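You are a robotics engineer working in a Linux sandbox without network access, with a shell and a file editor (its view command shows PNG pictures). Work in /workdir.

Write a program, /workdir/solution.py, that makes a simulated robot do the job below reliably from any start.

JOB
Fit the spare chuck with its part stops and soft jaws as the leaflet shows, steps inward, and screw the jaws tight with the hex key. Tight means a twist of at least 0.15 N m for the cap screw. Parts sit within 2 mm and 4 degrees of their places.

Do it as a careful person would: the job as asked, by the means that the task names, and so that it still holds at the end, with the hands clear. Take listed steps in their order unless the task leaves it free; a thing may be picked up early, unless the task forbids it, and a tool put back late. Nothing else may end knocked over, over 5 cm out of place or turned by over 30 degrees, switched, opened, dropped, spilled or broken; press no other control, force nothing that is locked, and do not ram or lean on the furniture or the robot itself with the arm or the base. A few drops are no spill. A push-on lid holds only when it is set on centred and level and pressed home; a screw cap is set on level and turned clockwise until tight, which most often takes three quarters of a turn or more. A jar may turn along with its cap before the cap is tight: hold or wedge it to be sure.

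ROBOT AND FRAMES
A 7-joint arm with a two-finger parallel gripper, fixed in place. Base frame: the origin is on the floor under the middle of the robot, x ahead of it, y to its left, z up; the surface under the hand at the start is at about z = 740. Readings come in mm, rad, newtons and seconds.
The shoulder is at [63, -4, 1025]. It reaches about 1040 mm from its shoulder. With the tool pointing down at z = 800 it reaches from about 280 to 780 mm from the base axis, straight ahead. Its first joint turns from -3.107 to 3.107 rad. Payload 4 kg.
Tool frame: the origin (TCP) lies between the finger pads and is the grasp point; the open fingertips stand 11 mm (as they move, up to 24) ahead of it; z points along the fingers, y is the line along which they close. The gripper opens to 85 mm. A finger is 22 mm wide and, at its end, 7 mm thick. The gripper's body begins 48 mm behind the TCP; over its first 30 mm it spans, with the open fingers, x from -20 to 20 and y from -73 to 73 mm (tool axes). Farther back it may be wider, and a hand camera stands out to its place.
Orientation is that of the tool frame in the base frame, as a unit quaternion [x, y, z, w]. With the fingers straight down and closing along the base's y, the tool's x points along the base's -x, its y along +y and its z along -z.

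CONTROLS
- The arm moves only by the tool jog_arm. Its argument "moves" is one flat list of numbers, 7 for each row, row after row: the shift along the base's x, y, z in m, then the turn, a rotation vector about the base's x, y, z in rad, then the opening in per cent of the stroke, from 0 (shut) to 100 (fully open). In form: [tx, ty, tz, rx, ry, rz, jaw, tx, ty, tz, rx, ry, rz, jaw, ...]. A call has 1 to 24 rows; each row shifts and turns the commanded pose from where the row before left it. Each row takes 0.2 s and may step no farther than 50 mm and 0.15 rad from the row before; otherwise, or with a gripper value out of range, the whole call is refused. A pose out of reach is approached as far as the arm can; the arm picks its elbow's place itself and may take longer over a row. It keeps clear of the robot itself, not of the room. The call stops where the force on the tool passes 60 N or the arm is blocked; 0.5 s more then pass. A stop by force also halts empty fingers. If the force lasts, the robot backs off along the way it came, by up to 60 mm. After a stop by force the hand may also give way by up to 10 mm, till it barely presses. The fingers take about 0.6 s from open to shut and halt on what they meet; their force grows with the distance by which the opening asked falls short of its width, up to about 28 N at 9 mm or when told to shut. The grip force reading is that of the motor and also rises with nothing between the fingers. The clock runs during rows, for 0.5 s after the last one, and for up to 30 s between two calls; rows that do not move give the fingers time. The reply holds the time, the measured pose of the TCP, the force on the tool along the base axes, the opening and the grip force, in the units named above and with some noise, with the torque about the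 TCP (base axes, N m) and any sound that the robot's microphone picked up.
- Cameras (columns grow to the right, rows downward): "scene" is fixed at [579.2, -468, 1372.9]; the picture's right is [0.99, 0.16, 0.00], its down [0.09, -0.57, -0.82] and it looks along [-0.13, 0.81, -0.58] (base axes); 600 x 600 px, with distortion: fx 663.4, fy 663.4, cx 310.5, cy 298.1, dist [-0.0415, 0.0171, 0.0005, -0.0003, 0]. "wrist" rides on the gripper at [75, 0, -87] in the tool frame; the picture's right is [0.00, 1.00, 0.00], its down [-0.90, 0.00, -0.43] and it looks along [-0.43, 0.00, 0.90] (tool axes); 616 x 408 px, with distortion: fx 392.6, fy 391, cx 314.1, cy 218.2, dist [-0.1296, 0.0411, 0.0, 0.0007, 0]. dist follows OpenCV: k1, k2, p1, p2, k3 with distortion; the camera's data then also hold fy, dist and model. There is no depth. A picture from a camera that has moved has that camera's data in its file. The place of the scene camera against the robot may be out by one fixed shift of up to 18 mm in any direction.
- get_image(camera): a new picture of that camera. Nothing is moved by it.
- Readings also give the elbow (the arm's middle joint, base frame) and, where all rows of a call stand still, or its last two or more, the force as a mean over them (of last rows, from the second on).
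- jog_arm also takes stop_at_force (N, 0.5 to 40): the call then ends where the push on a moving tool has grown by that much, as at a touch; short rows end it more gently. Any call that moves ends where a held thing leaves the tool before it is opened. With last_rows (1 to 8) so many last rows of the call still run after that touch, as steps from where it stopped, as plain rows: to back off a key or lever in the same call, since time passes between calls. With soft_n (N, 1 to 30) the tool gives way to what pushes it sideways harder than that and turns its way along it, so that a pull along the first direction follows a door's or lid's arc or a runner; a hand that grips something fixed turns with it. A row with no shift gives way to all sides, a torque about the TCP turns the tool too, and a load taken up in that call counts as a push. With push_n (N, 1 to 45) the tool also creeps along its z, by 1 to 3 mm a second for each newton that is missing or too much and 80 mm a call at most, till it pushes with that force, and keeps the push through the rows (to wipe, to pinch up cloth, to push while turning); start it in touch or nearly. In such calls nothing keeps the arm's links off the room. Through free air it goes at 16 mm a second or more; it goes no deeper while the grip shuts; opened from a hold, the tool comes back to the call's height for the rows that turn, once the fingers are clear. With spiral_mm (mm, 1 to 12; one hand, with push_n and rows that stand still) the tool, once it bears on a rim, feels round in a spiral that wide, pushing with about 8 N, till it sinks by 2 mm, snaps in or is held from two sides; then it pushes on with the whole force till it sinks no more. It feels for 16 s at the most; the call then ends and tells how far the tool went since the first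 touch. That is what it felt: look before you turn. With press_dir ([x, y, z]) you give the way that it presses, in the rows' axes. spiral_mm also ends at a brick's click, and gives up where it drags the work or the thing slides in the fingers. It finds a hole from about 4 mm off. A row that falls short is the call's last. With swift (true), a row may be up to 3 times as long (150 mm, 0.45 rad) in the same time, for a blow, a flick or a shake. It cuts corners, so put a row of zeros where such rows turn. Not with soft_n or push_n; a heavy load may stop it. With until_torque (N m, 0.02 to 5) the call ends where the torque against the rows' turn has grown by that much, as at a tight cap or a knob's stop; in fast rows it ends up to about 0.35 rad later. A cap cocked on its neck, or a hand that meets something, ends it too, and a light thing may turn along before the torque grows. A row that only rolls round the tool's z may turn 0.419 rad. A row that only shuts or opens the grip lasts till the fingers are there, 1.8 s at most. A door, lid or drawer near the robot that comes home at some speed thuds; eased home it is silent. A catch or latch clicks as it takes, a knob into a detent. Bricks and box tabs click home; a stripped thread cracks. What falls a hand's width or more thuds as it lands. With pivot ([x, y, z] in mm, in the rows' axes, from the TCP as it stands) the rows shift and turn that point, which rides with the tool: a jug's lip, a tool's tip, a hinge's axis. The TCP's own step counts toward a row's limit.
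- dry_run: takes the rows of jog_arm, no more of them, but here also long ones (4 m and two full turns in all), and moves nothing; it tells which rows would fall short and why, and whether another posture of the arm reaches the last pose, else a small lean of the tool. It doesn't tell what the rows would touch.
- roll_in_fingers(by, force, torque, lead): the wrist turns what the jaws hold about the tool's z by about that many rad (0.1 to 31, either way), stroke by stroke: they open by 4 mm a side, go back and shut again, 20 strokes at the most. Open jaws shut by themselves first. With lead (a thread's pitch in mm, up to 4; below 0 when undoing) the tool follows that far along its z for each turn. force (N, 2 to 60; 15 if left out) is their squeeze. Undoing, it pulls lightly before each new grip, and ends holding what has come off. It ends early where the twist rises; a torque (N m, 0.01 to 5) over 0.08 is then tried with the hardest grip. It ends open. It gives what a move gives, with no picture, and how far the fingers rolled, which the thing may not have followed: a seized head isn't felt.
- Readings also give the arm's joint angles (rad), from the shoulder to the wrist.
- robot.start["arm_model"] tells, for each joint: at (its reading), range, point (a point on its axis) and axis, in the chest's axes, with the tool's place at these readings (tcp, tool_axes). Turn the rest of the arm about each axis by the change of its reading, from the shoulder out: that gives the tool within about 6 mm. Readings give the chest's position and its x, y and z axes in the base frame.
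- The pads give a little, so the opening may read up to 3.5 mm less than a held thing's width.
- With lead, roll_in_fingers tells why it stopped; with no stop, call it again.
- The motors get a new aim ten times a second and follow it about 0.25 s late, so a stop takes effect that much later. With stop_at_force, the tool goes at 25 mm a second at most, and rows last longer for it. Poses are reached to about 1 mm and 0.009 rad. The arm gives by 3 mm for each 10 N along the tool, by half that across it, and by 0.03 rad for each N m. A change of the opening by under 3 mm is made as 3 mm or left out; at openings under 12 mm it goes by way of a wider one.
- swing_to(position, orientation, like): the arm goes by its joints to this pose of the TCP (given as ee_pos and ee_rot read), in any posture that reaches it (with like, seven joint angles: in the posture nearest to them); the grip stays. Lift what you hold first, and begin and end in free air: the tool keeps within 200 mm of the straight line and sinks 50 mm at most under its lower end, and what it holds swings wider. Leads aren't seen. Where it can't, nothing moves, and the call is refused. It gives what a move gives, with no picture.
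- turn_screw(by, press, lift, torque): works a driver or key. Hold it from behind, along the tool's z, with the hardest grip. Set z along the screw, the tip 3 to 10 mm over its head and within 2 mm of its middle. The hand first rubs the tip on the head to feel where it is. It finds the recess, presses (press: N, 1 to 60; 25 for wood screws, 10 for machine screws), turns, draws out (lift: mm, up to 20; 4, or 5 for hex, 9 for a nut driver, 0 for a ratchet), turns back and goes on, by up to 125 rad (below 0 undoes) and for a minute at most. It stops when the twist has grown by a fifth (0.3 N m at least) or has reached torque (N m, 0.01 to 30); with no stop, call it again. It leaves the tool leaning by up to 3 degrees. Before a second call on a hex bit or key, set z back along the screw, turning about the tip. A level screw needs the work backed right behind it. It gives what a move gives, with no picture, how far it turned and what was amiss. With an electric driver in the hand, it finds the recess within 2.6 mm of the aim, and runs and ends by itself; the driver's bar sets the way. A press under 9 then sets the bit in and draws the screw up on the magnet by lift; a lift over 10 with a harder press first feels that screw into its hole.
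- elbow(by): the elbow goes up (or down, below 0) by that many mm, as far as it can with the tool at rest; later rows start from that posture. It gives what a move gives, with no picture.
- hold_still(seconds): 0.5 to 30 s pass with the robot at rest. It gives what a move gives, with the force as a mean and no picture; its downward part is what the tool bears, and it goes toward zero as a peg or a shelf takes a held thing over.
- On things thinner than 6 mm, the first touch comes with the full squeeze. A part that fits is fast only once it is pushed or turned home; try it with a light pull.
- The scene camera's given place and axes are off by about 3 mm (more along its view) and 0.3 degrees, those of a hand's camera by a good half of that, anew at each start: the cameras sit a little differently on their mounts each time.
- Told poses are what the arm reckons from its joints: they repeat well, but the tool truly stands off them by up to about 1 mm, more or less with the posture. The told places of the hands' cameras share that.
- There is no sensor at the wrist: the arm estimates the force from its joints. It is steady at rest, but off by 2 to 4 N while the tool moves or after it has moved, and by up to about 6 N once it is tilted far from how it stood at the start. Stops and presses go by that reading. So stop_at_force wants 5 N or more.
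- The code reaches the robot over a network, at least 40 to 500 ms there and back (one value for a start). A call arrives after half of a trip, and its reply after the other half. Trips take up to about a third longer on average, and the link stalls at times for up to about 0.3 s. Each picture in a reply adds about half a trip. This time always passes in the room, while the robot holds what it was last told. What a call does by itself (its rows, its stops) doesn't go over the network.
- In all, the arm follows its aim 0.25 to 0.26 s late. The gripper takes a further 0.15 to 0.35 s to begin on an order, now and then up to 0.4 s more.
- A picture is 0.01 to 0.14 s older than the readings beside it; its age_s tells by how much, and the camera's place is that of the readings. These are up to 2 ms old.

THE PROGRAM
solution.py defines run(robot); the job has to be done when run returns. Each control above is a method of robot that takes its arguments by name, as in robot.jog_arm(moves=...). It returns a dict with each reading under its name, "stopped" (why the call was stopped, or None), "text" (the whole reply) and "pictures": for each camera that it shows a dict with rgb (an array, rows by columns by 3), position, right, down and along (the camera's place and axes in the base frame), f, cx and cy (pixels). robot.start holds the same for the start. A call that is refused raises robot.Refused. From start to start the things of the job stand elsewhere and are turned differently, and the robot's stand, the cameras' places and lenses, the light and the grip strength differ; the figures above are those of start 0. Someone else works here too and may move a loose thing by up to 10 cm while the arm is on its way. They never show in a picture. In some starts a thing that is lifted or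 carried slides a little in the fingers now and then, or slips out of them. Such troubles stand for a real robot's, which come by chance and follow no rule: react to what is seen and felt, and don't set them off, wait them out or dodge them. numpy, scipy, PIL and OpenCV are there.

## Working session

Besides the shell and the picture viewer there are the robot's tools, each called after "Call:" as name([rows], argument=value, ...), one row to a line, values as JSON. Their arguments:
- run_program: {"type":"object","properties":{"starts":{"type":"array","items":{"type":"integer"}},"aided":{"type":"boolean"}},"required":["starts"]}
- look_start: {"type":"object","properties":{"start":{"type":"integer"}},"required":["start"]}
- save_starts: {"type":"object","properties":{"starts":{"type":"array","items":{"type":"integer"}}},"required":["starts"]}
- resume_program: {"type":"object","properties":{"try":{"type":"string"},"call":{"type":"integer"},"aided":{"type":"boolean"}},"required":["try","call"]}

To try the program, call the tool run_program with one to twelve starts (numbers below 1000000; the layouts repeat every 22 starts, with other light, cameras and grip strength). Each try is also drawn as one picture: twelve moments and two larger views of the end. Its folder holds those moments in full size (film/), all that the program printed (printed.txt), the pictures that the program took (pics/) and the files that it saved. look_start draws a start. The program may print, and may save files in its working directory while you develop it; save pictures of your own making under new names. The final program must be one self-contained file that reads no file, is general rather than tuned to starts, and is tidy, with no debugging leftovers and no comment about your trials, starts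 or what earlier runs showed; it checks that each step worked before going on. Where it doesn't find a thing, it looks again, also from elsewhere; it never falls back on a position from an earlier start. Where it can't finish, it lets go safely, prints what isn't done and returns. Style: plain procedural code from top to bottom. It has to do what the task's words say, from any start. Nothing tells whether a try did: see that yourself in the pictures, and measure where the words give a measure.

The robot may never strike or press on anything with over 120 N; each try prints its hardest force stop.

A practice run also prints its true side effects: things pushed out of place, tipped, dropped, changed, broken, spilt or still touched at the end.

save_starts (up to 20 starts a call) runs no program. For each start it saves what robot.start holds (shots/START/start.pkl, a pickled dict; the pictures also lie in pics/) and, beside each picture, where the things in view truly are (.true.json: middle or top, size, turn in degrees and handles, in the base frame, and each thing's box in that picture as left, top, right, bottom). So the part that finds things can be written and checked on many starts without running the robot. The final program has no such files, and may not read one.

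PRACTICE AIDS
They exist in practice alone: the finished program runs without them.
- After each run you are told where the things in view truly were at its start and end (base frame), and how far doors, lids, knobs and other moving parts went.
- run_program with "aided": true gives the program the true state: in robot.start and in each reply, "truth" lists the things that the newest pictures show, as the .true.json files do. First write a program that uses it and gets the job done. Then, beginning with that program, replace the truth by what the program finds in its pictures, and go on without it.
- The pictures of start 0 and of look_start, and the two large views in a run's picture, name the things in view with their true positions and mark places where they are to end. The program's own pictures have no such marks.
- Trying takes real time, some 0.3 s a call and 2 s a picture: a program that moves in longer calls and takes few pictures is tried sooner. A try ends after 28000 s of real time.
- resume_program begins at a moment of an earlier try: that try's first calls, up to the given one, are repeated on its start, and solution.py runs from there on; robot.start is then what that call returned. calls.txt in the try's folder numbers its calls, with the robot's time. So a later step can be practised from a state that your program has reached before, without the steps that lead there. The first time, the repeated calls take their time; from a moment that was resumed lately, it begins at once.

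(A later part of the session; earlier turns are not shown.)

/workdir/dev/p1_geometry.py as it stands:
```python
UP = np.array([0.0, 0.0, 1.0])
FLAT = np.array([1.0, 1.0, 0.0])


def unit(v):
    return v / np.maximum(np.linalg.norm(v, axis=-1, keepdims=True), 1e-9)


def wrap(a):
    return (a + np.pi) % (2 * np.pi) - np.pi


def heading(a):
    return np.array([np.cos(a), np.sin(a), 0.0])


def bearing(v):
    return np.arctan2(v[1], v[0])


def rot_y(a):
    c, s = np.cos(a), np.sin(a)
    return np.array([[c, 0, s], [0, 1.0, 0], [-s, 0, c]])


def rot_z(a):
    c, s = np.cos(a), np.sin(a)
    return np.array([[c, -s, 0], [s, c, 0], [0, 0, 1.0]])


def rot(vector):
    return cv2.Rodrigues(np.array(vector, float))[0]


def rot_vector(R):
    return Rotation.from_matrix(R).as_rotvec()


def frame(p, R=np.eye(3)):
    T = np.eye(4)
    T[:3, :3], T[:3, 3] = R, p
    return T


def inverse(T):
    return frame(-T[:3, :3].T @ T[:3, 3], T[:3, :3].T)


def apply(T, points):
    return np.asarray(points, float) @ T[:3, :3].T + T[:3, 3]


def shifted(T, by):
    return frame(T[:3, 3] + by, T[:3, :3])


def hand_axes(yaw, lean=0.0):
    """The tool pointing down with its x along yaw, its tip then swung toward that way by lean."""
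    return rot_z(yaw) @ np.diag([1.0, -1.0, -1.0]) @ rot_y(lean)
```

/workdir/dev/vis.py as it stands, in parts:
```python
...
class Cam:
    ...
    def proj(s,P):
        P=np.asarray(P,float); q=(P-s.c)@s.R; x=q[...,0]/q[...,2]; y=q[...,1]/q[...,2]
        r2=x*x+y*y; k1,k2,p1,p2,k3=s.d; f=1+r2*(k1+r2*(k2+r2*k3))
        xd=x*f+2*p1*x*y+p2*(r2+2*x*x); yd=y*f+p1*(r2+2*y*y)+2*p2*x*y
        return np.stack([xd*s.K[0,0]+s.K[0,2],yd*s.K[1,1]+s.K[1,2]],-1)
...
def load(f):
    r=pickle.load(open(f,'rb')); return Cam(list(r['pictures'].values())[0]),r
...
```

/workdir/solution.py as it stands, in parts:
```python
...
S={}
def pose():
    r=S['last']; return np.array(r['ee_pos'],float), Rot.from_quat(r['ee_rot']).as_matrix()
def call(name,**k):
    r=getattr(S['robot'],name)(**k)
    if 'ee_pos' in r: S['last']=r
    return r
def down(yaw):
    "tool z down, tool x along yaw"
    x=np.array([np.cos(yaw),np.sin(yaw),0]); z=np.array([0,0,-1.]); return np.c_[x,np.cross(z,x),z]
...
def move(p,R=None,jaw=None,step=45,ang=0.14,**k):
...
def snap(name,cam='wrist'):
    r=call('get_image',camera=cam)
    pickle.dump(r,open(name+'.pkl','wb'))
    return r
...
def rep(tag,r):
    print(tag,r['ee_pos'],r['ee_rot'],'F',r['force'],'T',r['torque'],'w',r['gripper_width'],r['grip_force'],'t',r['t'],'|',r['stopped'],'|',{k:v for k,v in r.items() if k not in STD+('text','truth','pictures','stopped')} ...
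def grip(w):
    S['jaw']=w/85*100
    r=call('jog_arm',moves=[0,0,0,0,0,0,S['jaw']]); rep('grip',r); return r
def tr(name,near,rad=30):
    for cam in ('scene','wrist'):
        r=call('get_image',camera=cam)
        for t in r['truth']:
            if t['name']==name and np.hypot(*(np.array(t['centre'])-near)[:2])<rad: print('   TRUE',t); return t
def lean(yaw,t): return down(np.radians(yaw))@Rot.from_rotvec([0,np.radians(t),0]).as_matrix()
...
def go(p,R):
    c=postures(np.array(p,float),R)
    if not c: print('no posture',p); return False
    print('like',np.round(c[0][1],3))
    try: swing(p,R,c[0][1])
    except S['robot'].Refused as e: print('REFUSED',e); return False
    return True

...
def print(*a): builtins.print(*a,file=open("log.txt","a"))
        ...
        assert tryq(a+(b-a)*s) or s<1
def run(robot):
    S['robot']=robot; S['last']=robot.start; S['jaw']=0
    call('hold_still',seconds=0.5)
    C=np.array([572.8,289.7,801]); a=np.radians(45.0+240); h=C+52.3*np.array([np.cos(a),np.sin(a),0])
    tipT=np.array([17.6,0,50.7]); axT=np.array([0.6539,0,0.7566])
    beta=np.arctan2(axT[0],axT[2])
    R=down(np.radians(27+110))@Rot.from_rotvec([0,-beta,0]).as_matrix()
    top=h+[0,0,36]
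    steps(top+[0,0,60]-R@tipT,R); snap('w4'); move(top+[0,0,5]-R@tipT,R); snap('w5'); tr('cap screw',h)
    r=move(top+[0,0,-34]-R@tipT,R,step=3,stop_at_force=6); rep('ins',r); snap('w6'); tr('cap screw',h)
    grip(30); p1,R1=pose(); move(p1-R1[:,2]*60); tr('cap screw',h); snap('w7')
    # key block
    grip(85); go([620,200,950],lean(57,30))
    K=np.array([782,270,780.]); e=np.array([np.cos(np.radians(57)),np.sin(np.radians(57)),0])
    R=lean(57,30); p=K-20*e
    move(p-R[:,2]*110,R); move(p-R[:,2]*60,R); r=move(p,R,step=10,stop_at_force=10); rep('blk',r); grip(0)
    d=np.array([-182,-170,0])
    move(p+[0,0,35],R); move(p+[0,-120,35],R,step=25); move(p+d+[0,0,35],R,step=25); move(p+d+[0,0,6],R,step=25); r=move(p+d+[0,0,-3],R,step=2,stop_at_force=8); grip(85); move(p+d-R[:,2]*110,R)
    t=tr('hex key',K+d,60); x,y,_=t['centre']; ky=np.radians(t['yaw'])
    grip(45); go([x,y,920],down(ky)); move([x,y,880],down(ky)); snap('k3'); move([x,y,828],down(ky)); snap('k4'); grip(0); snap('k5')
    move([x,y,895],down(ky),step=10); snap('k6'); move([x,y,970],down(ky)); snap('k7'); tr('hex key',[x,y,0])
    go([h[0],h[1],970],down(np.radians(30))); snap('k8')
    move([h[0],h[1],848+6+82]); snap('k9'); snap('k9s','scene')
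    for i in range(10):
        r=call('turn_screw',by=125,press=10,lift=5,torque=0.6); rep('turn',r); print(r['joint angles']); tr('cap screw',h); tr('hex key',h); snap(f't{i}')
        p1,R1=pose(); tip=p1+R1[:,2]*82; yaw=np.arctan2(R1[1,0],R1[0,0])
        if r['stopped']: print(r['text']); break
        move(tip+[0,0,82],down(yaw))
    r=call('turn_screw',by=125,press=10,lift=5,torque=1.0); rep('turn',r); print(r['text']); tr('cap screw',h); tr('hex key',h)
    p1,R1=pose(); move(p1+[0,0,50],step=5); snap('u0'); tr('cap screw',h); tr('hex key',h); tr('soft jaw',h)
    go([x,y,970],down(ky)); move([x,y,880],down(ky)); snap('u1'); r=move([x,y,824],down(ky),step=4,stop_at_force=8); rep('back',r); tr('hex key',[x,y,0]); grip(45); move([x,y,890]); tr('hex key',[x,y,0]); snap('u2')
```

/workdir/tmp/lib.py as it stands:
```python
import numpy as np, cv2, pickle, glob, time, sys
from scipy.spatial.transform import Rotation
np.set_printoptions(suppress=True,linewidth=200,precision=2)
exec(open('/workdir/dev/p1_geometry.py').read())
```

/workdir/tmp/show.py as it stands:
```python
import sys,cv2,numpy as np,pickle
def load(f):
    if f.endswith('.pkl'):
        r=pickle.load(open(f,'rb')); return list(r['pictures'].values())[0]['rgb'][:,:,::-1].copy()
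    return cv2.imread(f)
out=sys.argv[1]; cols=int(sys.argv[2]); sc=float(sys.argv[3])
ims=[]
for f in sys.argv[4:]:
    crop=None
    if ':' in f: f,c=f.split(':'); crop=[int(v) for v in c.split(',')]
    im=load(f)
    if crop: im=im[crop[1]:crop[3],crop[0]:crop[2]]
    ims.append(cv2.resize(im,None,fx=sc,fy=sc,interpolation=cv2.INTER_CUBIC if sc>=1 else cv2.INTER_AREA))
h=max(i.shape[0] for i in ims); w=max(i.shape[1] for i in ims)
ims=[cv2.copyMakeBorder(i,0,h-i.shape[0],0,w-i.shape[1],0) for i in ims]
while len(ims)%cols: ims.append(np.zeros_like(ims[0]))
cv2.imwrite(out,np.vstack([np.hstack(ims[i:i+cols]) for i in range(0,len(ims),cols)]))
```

```bash
cd /workdir; sed -n 58,74p runs/012_start22/calls.txt; python - <<'E'
import pickle,glob
for s in (5,2,8):
  seen={}
  for f in glob.glob(f'data/{s}/*.pkl'):
    for t in pickle.load(open(f,'rb'))['truth']: seen[t['name'],tuple(t['centre'])]=t
  for k in sorted(seen):
    if k[0] in ('cap screw','screw block','part stop','stop block'): print(s,{a:b for a,b in seen[k].items() if a!='box'})
s=open('solution.py').read()
s=s[:s.index('def run(robot)')]+'''def run(robot):
    S['robot']=robot; S['last']=robot.start; S['jaw']=35
    call('hold_still',seconds=0.5)
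    C=np.array([572.8,289.7,801]); a=np.radians(45.0+240); h=C+52.3*np.array([np.cos(a),np.sin(a),0])
    grip(85); R=lean(57,30); K=np.array([782,269.5,833.]); p=K-R[:,2]*8
    go(p-R[:,2]*80,R); snap('k0'); move(p,R,step=20); grip(0); snap('k1'); move(p+[0,0,55],R,step=10); tr('hex key',K,100); snap('k2')
    H=np.array([686.3,49,766]); R=lean(20,30); p=H+[0,0,87]-R[:,2]*8
    go(p+[0,0,40],R); move(p+[0,0,4],R); tr('hex key',H,100); snap('k3')
    r=move(p-[0,0,28],R,step=3,stop_at_force=6); rep('ins',r); tr('hex key',H,100)
    grip(85); p1,R1=pose(); move(p1-R[:,2]*70,R); t=tr('hex key',H,100); snap('k4')
    c=np.array(t['centre']); ky=np.radians(t['yaw']); ex=np.array([np.cos(ky),np.sin(ky),0])
    tilt=np.arctan(((c-H)@ex)/(c[2]-755)); print('tilt',np.degrees(tilt))
    R=down(ky)@Rot.from_rotvec([0,-tilt,0]).as_matrix(); print(R[:,2])
    tip=np.array([H[0],H[1],755])+R[:,2]*(755-t['foot_top_z'][0]); p=tip-R[:,2]*82
    grip(50); go(p-R[:,2]*90,R); snap('k5'); move(p,R,step=20); grip(0); snap('k6'); move(p-R[:,2]*40,R,step=10); tr('hex key',H,100)
    move([H[0],H[1],970],down(ky)); snap('k7'); tr('hex key',H,100)
    go([h[0],h[1],970],down(np.radians(30))); snap('k8')
    move([h[0],h[1],848+6+82],down(np.radians(30))); snap('k9'); tr('hex key',h)
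    for i in range(10):
        r=call('turn_screw',by=125,press=10,lift=5,torque=0.6); rep('turn',r); print(r['joint angles']); tr('cap screw',h); tr('hex key',h); snap(f't{i}')
        p1,R1=pose(); tip=p1+R1[:,2]*82; yaw=np.arctan2(R1[1,0],R1[0,0])
        if r['stopped']: print(r['text']); break
        move(tip+[0,0,82],down(yaw))
    r=call('turn_screw',by=125,press=10,lift=5,torque=1.0); rep('turn',r); print(r['text']); tr('cap screw',h); tr('hex key',h)
    p1,R1=pose(); move(p1+[0,0,50],step=5); snap('u0'); tr('cap screw',h); tr('hex key',h); tr('soft jaw',h)
'''
open('solution.py','w').write(s)
E
```

```text
58 112.6 s jog_arm
59 112.7 s get_image
60 112.9 s get_image
61 114.2 s jog_arm
62 115.3 s jog_arm
63 115.4 s get_image
64 115.6 s get_image
65 117.1 s jog_arm
66 121.9 s swing_to
67 123.4 s jog_arm
68 124.4 s jog_arm
69 127.5 s jog_arm
70 129.2 s jog_arm
71 130.0 s jog_arm
72 131.8 s jog_arm
73 134.1 s jog_arm
74 135.1 s jog_arm
5 {'name': 'cap screw', 'centre': [439.0, -44.0, 745.0], 'size': [13.0, 13.0, 43.0], 'yaw': 166.0, 'tilt': 85, 'foot_top_z': [735.0, 755.0]}
5 {'name': 'cap screw', 'centre': [539.0, -35.0, 767.0], 'size': [13.0, 13.0, 43.0], 'yaw': -53.0, 'tilt': 0, 'foot_top_z': [746.0, 789.0]}
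5 {'name': 'cap screw', 'centre': [586.0, -159.0, 745.0], 'size': [13.0, 13.0, 43.0], 'yaw': -175.0, 'tilt': 85, 'foot_top_z': [735.0, 755.0]}
5 {'name': 'part stop', 'centre': [416.0, 528.0, 760.0], 'size': [16.0, 16.0, 41.0], 'yaw': 23.0, 'tilt': 0, 'foot_top_z': [740.0, 781.0]}
5 {'name': 'part stop', 'centre': [436.0, 312.0, 760.0], 'size': [16.0, 16.0, 41.0], 'yaw': 67.0, 'tilt': 0, 'foot_top_z': [740.0, 781.0]}
5 {'name': 'part stop', 'centre': [481.0, 352.0, 760.0], 'size': [16.0, 16.0, 41.0], 'yaw': -94.0, 'tilt': 0, 'foot_top_z': [740.0, 781.0]}
5 {'name': 'screw block', 'centre': [524.0, 8.0, 753.0], 'size': [132.0, 40.0, 26.0], 'yaw': -71.0, 'tilt': 0, 'foot_top_z': [740.0, 766.0]}
5 {'name': 'stop block', 'centre': [520.0, 450.0, 751.0], 'size': [132.0, 40.0, 22.0], 'yaw': -90.0, 'tilt': 0, 'foot_top_z': [740.0, 762.0]}
2 {'name': 'cap screw', 'centre': [107.0, -699.0, 745.0], 'size': [13.0, 13.0, 43.0], 'yaw': -20.0, 'tilt': 85, 'foot_top_z': [735.0, 755.0]}
2 {'name': 'cap screw', 'centre': [250.0, -583.0, 745.0], 'size': [13.0, 13.0, 43.0], 'yaw': 4.0, 'tilt': 84, 'foot_top_z': [737.0, 754.0]}
2 {'name': 'cap screw', 'centre': [383.0, -513.0, 761.0], 'size': [13.0, 13.0, 43.0], 'yaw': 171.0, 'tilt': 0, 'foot_top_z': [740.0, 783.0]}
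2 {'name': 'part stop', 'centre': [623.0, -356.0, 760.0], 'size': [16.0, 16.0, 41.0], 'yaw': -96.0, 'tilt': 0, 'foot_top_z': [740.0, 781.0]}
2 {'name': 'part stop', 'centre': [665.0, -266.0, 760.0], 'size': [16.0, 16.0, 41.0], 'yaw': 50.0, 'tilt': 0, 'foot_top_z': [740.0, 781.0]}
2 {'name': 'part stop', 'centre': [689.0, -369.0, 760.0], 'size': [16.0, 16.0, 41.0], 'yaw': 82.0, 'tilt': 0, 'foot_top_z': [740.0, 781.0]}
2 {'name': 'screw block', 'centre': [191.0, -544.0, 753.0], 'size': [132.0, 40.0, 26.0], 'yaw': -135.0, 'tilt': 0, 'foot_top_z': [740.0, 766.0]}
2 {'name': 'stop block', 'centre': [544.0, -191.0, 751.0], 'size': [132.0, 40.0, 22.0], 'yaw': -135.0, 'tilt': 0, 'foot_top_z': [740.0, 762.0]}
8 {'name': 'cap screw', 'centre': [307.0, 342.0, 745.0], 'size': [13.0, 13.0, 43.0], 'yaw': -179.0, 'tilt': 85, 'foot_top_z': [735.0, 755.0]}
8 {'name': 'cap screw', 'centre': [559.0, 5.0, 745.0], 'size': [13.0, 13.0, 43.0], 'yaw': 153.0, 'tilt': 85, 'foot_top_z': [735.0, 755.0]}
8 {'name': 'cap screw', 'centre': [605.0, 142.0, 745.0], 'size': [13.0, 13.0, 43.0], 'yaw': -78.0, 'tilt': 85, 'foot_top_z': [735.0, 755.0]}
8 {'name': 'part stop', 'centre': [173.0, 721.0, 760.0], 'size': [16.0, 16.0, 41.0], 'yaw': -151.0, 'tilt': 0, 'foot_top_z': [740.0, 781.0]}
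8 {'name': 'part stop', 'centre': [391.0, 584.0, 760.0], 'size': [16.0, 16.0, 41.0], 'yaw': 25.0, 'tilt': 0, 'foot_top_z': [740.0, 781.0]}
8 {'name': 'part stop', 'centre': [445.0, 470.0, 772.0], 'size': [16.0, 16.0, 41.0], 'yaw': 34.0, 'tilt': 0, 'foot_top_z': [752.0, 793.0]}
8 {'name': 'screw block', 'centre': [544.0, 120.0, 753.0], 'size': [132.0, 40.0, 26.0], 'yaw': -45.0, 'tilt': 0, 'foot_top_z': [740.0, 766.0]}
8 {'name': 'stop block', 'centre': [191.0, 474.0, 751.0], 'size': [132.0, 40.0, 22.0], 'yaw': -45.0, 'tilt': 0, 'foot_top_z': [740.0, 762.0]}
```

Call:
resume_program(try="012_start22", call=64, aided=true)

```text
start 22: the program ran to its end; ended at 272 s after 48 calls; force stops 0; side effects: ck key is still touched; picture: runs/013_start22/film.png
truly, at the start (base frame, mm): part stop middle [428.0, 301.0, 760.0], turned -2.0 degrees; soft jaw middle [418.0, 507.0, 755.0], turned -5.0 degrees; part stop middle [461.0, 181.0, 760.0], turned 134.0 degrees; soft jaw middle [306.0, 325.0, 755.0], turned 65.0 degrees; part stop middle [488.0, 407.0, 760.0], turned 87.0 degrees; soft jaw middle [622.0, 421.0, 755.0], turned 132.0 degrees; cap screw middle [572.0, 44.0, 745.0], turned -33.0 degrees; cap screw middle [720.0, 163.0, 745.0], turned 86.0 degrees; cap screw middle [489.0, 213.0, 745.0], turned -165.0 degrees; stop block middle [332.0, 403.0, 751.0], turned -45.0 degrees
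truly, at the end (base frame, mm): part stop middle [428.0, 301.0, 760.0], turned -2.0 degrees; soft jaw middle [586.0, 238.0, 822.0], turned -75.0 degrees; part stop middle [461.0, 181.0, 760.0], turned 134.0 degrees; soft jaw middle [522.0, 304.0, 822.0], turned 165.0 degrees; part stop middle [488.0, 407.0, 760.0], turned 87.0 degrees; soft jaw middle [622.0, 421.0, 755.0], turned 132.0 degrees; cap screw middle [586.0, 240.0, 826.0], turned -3.0 degrees; cap screw middle [720.0, 163.0, 745.0], turned 86.0 degrees; cap screw middle [489.0, 213.0, 745.0], turned -165.0 degrees; hex key middle [584.0, 235.0, 941.0], turned 67.0 degrees; key block middle [782.0, 269.0, 763.0], turned -33.0 degrees; screw block middle [686.0, 48.0, 753.0], turned -45.0 degrees; stop block middle [332.0, 403.0, 751.0], turned -45.0 degrees; leaflet middle [747.0, 568.0, 873.0], turned -53.0 degrees
```

```bash
cd /workdir; cut -c1-230 runs/013_start22/log.txt | grep -v '^like' | grep -v -E '^(t|ee_pos|ee_rot|force|gripper_width|grip_force|joint angles|elbow|chest position|chest axes):' | grep -v '^move' | sed "s/'size': \[[^]]*\], //"
```

```text
grip [543.2, 279.0, 908.3] [0.344, 0.873, -0.13, 0.322] F [1.2, 2.2, -1.9] T [-0.35, -0.09, -0.22] w 85.0 0.0 t 118.4 | None | {}
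swing [758.  232.6 909.2] err [ 0.66 -0.5   0.29] [-0.0021 -0.0023 -0.0008] F [-1.0, 1.2, -2.0] q [0.152, 0.895, -0.031, 1.037, -0.454, 0.892, 1.058] t 122.8 None
grip [779.1, 266.9, 839.6] [0.849, 0.46, 0.228, -0.125] F [-0.7, 1.2, -0.6] T [-0.14, -0.15, -0.11] w 69.8 37.8 t 126.8 | None | {}
   TRUE {'name': 'hex key', 'centre': [783.0, 269.0, 849.0], 'yaw': -33.0, 'tilt': 0, 'foot_top_z': [801.0, 897.0]}
swing [682.5  47.6 899.9] err [-0.24 -0.33 -0.03] [ 0.0018 -0.002   0.0029] F [0.8, 1.8, 0.2] q [-0.026, 0.6, -0.014, 1.681, -0.461, 0.401, 0.754] t 132.2 None
   TRUE {'name': 'hex key', 'centre': [686.0, 49.0, 818.0], 'yaw': -70.0, 'tilt': 1, 'foot_top_z': [770.0, 865.0]}
STOPPED stopped in row 11: the force on the tool changed by as much as was asked; the commanded pose now lies on the row's line, as far along as the tool got
ins [682.8, 47.1, 839.7] [0.951, 0.166, 0.256, -0.043] F [-1.4, 1.1, -0.1] T [0.02, -0.11, -0.02] w 69.8 37.8 t 136.5 | stopped in row 11: the force on the tool changed by as much as was asked; the commanded pose now lies on the r
   TRUE {'name': 'hex key', 'centre': [687.0, 48.0, 794.0], 'yaw': -70.0, 'tilt': 1, 'foot_top_z': [746.0, 841.0]}
grip [682.8, 47.0, 839.6] [0.951, 0.17, 0.256, -0.044] F [-1.2, 0.2, -1.4] T [-0.05, -0.19, -0.02] w 85.0 0.1 t 138.0 | None | {}
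   TRUE {'name': 'hex key', 'centre': [681.0, 48.0, 793.0], 'yaw': -70.0, 'tilt': 7, 'foot_top_z': [743.0, 844.0]}
tilt -1.3160849496245608
[ 0.00785552 -0.02158286 -0.9997362 ]
grip [649.7, 35.0, 899.4] [0.951, 0.167, 0.255, -0.044] F [1.1, -0.1, -1.4] T [0.03, 0.03, 0.05] w 50.3 0.0 t 141.0 | None | {}
swing [685.   52.5 915. ] err [0.26 0.25 0.54] [ 0.0019 -0.0028 -0.0008] F [0.4, 1.9, -1.5] q [0.11, 0.86, 0.045, 0.949, -0.016, 1.323, -1.3] t 147.9 None
grip [685.4, 50.5, 824.4] [0.819, -0.574, 0.011, 0.009] F [0.8, 0.4, -0.5] T [-0.03, 0.03, 0.04] w 15.6 37.7 t 151.6 | None | {}
   TRUE {'name': 'hex key', 'centre': [686.0, 51.0, 834.0], 'yaw': -70.0, 'tilt': 3, 'foot_top_z': [785.0, 884.0]}
   TRUE {'name': 'hex key', 'centre': [686.0, 49.0, 939.0], 'yaw': -70.0, 'tilt': 2, 'foot_top_z': [890.0, 988.0]}
swing [586.3 239.2 970. ] err [-0.44  0.32 -0.1 ] [ 0.001  -0.0039 -0.0016] F [1.2, -0.4, -1.6] q [0.408, 0.698, -0.035, 1.093, 0.023, 1.347, 0.082] t 160.1 None
   TRUE {'name': 'hex key', 'centre': [587.0, 237.0, 902.0], 'yaw': 30.0, 'tilt': 3, 'foot_top_z': [853.0, 951.0]}
turn [585.7, 234.9, 928.8] [0.986, 0.164, -0.009, -0.015] F [0.2, 2.7, -1.0] T [-0.28, 0.01, -0.07] w 15.6 37.9 t 224.4 | the bit has found no recess | {'turned': 0.0}
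[-0.042, 0.972, -1.098, 1.14, 0.799, 1.457, -0.576]
   TRUE {'name': 'cap screw', 'centre': [586.0, 240.0, 826.0], 'yaw': 36.0, 'tilt': 0, 'foot_top_z': [804.0, 847.0]}
   TRUE {'name': 'hex key', 'centre': [585.0, 235.0, 895.0], 'yaw': 19.0, 'tilt': 3, 'foot_top_z': [846.0, 944.0]}
mean force: [0.05, 1.59, 2.88]
torque: [-0.28, 0.01, -0.07]
turned: 0.0
stopped: the bit has found no recess
turn [584.9, 235.9, 931.2] [0.835, 0.55, -0.011, -0.01] F [0.3, 2.5, 4.4] T [-0.44, 0.3, 0.04] w 15.6 38.1 t 267.9 | the bit has found no recess | {'turned': 0.0}
mean force: [0.37, 2.46, 3.68]
torque: [-0.44, 0.3, 0.04]
turned: 0.0
stopped: the bit has found no recess
   TRUE {'name': 'cap screw', 'centre': [586.0, 240.0, 826.0], 'yaw': -3.0, 'tilt': 0, 'foot_top_z': [804.0, 847.0]}
   TRUE {'name': 'hex key', 'centre': [584.0, 235.0, 895.0], 'yaw': 67.0, 'tilt': 3, 'foot_top_z': [845.0, 944.0]}
   TRUE {'name': 'cap screw', 'centre': [586.0, 240.0, 826.0], 'yaw': -3.0, 'tilt': 0, 'foot_top_z': [804.0, 847.0]}
   TRUE {'name': 'hex key', 'centre': [584.0, 235.0, 941.0], 'yaw': 67.0, 'tilt': 3, 'foot_top_z': [892.0, 991.0]}
   TRUE {'name': 'soft jaw', 'centre': [586.0, 238.0, 822.0], 'yaw': -75.0, 'tilt': 0, 'foot_top_z': [807.0, 837.0]}
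```

```bash
cd /workdir; d=runs/013_start22; python tmp/show.py tmp/a.png 3 1 $d/k0.pkl $d/k3.pkl $d/k4.pkl $d/k5.pkl $d/k7.pkl $d/k9.pkl $d/t0.pkl $d/u0.pkl runs/012_start22/w5.pkl
```

```text
(no output)
```

View /workdir/tmp/a.png

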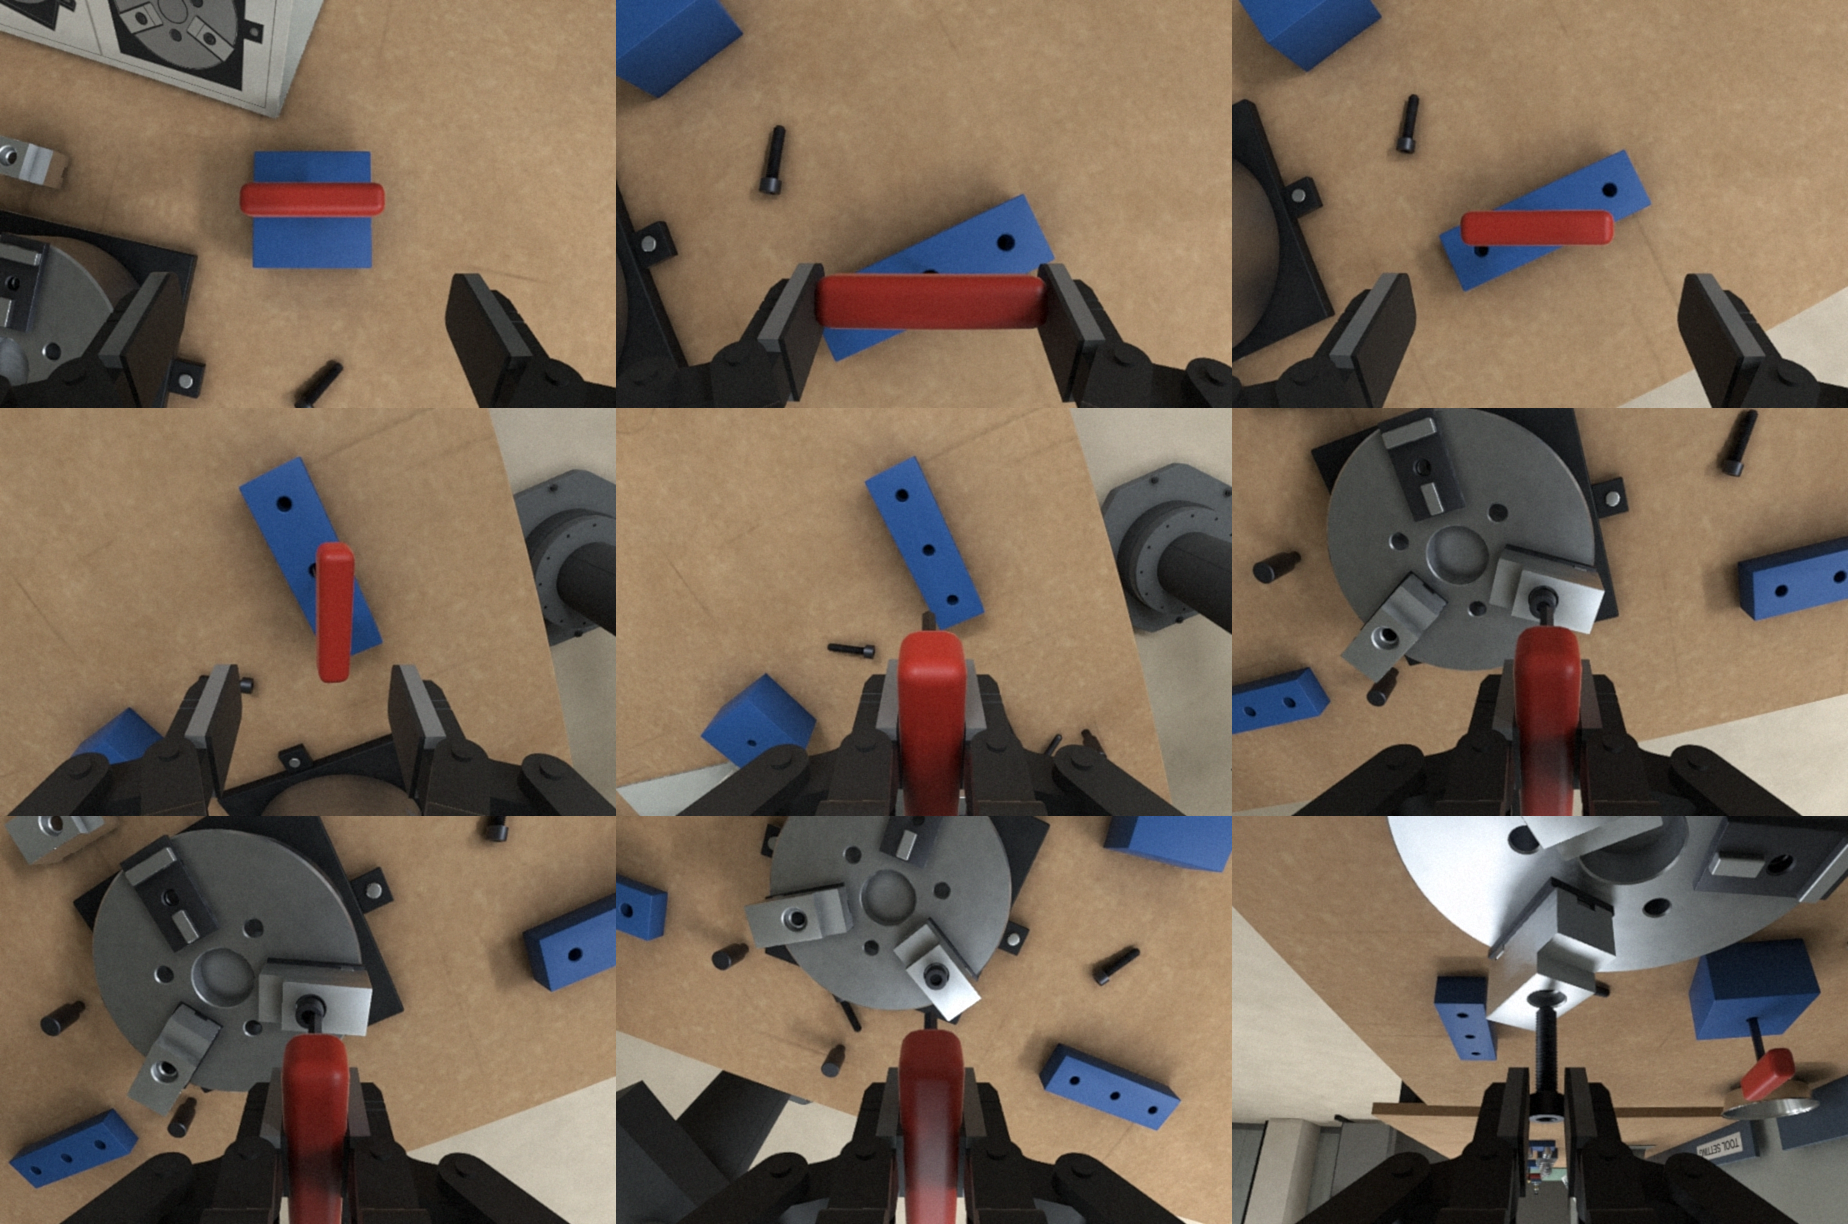

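```bash
cd /workdir; cat > tmp/t4.py <<'E'
exec(open('/workdir/tmp/lib.py').read())
MOUNT=frame([75,0,-87.],np.array([[0,-0.9023,-0.4311],[1,0,0],[0,-0.4311,0.9023]]))
errs=[]
for s in range(28):
    d=pickle.load(open(f'shots/{s}/start.pkl','rb')); p=d['pictures']['wrist']; u,_,vt=np.linalg.svd(np.c_[p['right'],p['down'],p['along']])
    M=inverse(frame(d['ee_pos'],Rotation.from_quat(d['ee_rot']).as_matrix()))@frame(p['position'],u@vt); E=inverse(MOUNT)@M
    errs.append(np.r_[M[:3,3]-MOUNT[:3,3],np.degrees(rot_vector(E[:3,:3]))])
print(np.abs(errs).max(0),p['right'],p['position'])
X=pickle.load(open('tmp/ba.pkl','rb'))
sys.path.insert(0,'dev'); from vis import Cam
V={}
odd=set()
for s in X:
  for f in glob.glob(f'data/{s}/[sp]*.pkl'):
    if 'start' in f: continue
    r=pickle.load(open(f,'rb')); c=Cam(r['pictures']['wrist']); m=X[s][4:]; T=frame(c.c,c.R)@frame(m[:3],rot(m[3:]/300)); c.c,c.R=T[:3,3],T[:3,:3]
    rgb=cv2.GaussianBlur(c.rgb.astype(np.float32),(0,0),0.8)
    L=np.log(rgb+6); warm=L[...,0]-L[...,2]; rg=L[...,0]-L[...,1]; lum=np.log(rgb.mean(2)+6)
    wood=(warm>0.3)&(warm<1.0)&(rg>0.08)&(rg<0.45)&(lum>4)
    w0=np.median(warm[wood]); wood&=abs(warm-w0)<0.15; r0=np.median(rg[wood])
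    sm=lambda a:cv2.resize(cv2.GaussianBlur(cv2.resize(a,None,fx=.125,fy=.125,interpolation=cv2.INTER_AREA),(0,0),5),a.shape[::-1])
    W=wood.astype(np.float32); ref=(sm(lum*W)+0.01*np.median(lum[wood]))/(sm(W)+0.01)
    F=np.dstack([lum-ref,warm-w0,rg-r0]); V.setdefault('table',[]).extend(F[wood][::500]); V.setdefault('ref',[]).append([np.median(lum[wood]),w0,r0])
    for t in r['truth']:
        ce=np.array(t['centre']); top=t['foot_top_z'][1]; e=heading(np.radians(t['yaw'])); n=t['name']
        if n=='leaflet': odd.add((n,tuple(t['size']),t['tilt'],tuple(t['foot_top_z'])))
        if n in('part stop','cap screw','soft jaw') and t['tilt'] not in (0,85): odd.add((s,n,tuple(ce),t['tilt'],tuple(t['foot_top_z'])))
        if n=='part stop' and t['tilt']<5: P={'stop top':[ce*FLAT+top*UP],'stop side':[ce+unit((c.c-ce)*FLAT)*8+UP*2]}
        elif n in('part stop','cap screw') and t['tilt']>60: P={n+' lying':[ce]}
        elif n=='soft jaw': P={'jaw top':[ce+15*UP+18*e],'jaw step':[ce+5*UP-23*e]}
        elif n=='hex key': P={'key':[ce*FLAT+top*UP+20*e]}
        elif 'block' in n: P={'block':[ce*FLAT+top*UP+22*e+np.cross(UP,e)*(28 if 'key' in n else 0)]}
        else: continue
        for k,pts in P.items():
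            for u,v in c.proj(np.array(pts)):
                if 3<u<612 and 3<v<404 and not(v>262 and (u<195 or u>437)): V.setdefault(k,[]).append(F[int(round(v)),int(round(u))])
for k,v in V.items():
    v=np.array(v); print(k,len(v),*[np.percentile(v[:,i],[1,5,50,95,99]) for i in range(3)])
for o in odd: print(o)
E
python tmp/t4.py; python tmp/show.py tmp/a.png 3 1.5 data/8/s2.pkl:150,50,550,330 data/13/s2.pkl:150,50,550,330 data/17/s2.pkl:150,50,550,330 data/8/c0.pkl:120,50,520,330 data/13/c4.pkl:120,50,520,330 data/17/c2.pkl:120,50,520,330
```

```text
[0.6  0.5  0.4  0.2  0.16 0.14] [0. 1. 0.] [ 384.9  -21.2 1186.6]
table 59777 [-0.55 -0.24  0.02  0.1   0.14] [-0.09 -0.04  0.    0.05  0.08] [-0.04 -0.02  0.    0.03  0.04]
ref 177 [4.66 4.71 4.95 5.21 5.3 ] [0.38 0.39 0.5  0.64 0.67] [0.16 0.16 0.22 0.29 0.3 ]
stop top 163 [-1.13 -1.05 -0.83 -0.3   0.1 ] [-0.59 -0.57 -0.52 -0.45 -0.44] [-0.25 -0.24 -0.21 -0.18 -0.17]
stop side 189 [-1.41 -1.22 -0.92 -0.41 -0.11] [-0.51 -0.38 -0.06  0.03  0.07] [-0.22 -0.14  0.    0.03  0.05]
jaw top 156 [-0.11 -0.03  0.3   0.8   0.89] [-0.59 -0.55 -0.45 -0.41 -0.39] [-0.26 -0.25 -0.21 -0.2  -0.19]
jaw step 167 [-0.14 -0.08  0.22  0.58  0.75] [-0.55 -0.53 -0.46 -0.4  -0.37] [-0.25 -0.24 -0.21 -0.19 -0.17]
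block 103 [-0.47 -0.41 -0.19  0.03  0.16] [-1.51 -1.49 -1.35  0.79  0.86] [-0.76 -0.73 -0.64  0.87  0.93]
cap screw lying 141 [-2.05 -1.8  -1.48 -0.95 -0.36] [-0.59 -0.58 -0.49 -0.3  -0.14] [-0.24 -0.22 -0.17 -0.07 -0.02]
key 35 [-0.43 -0.43 -0.32 -0.15 -0.08] [0.45 0.57 0.75 0.83 0.85] [0.64 0.72 0.84 0.9  0.91]
part stop lying 9 [-1.16 -1.06 -0.76 -0.54 -0.51] [-0.56 -0.56 -0.5  -0.47 -0.47] [-0.23 -0.23 -0.21 -0.18 -0.17]
(10, 'cap screw', (np.float64(269.0), np.float64(375.0), np.float64(745.0)), 84, (737.0, 754.0))
(2, 'cap screw', (np.float64(250.0), np.float64(-583.0), np.float64(745.0)), 84, (737.0, 754.0))
(17, 'cap screw', (np.float64(638.0), np.float64(200.0), np.float64(745.0)), 84, (737.0, 754.0))
(10, 'part stop', (np.float64(231.0), np.float64(545.0), np.float64(748.0)), 90, (737.0, 759.0))
(18, 'cap screw', (np.float64(504.0), np.float64(-133.0), np.float64(745.0)), 84, (737.0, 754.0))
('leaflet', (420.0, 193.0, 265.0), 0, (740.0, 1005.0))
(18, 'cap screw', (np.float64(647.0), np.float64(-18.0), np.float64(745.0)), 84, (737.0, 754.0))
```

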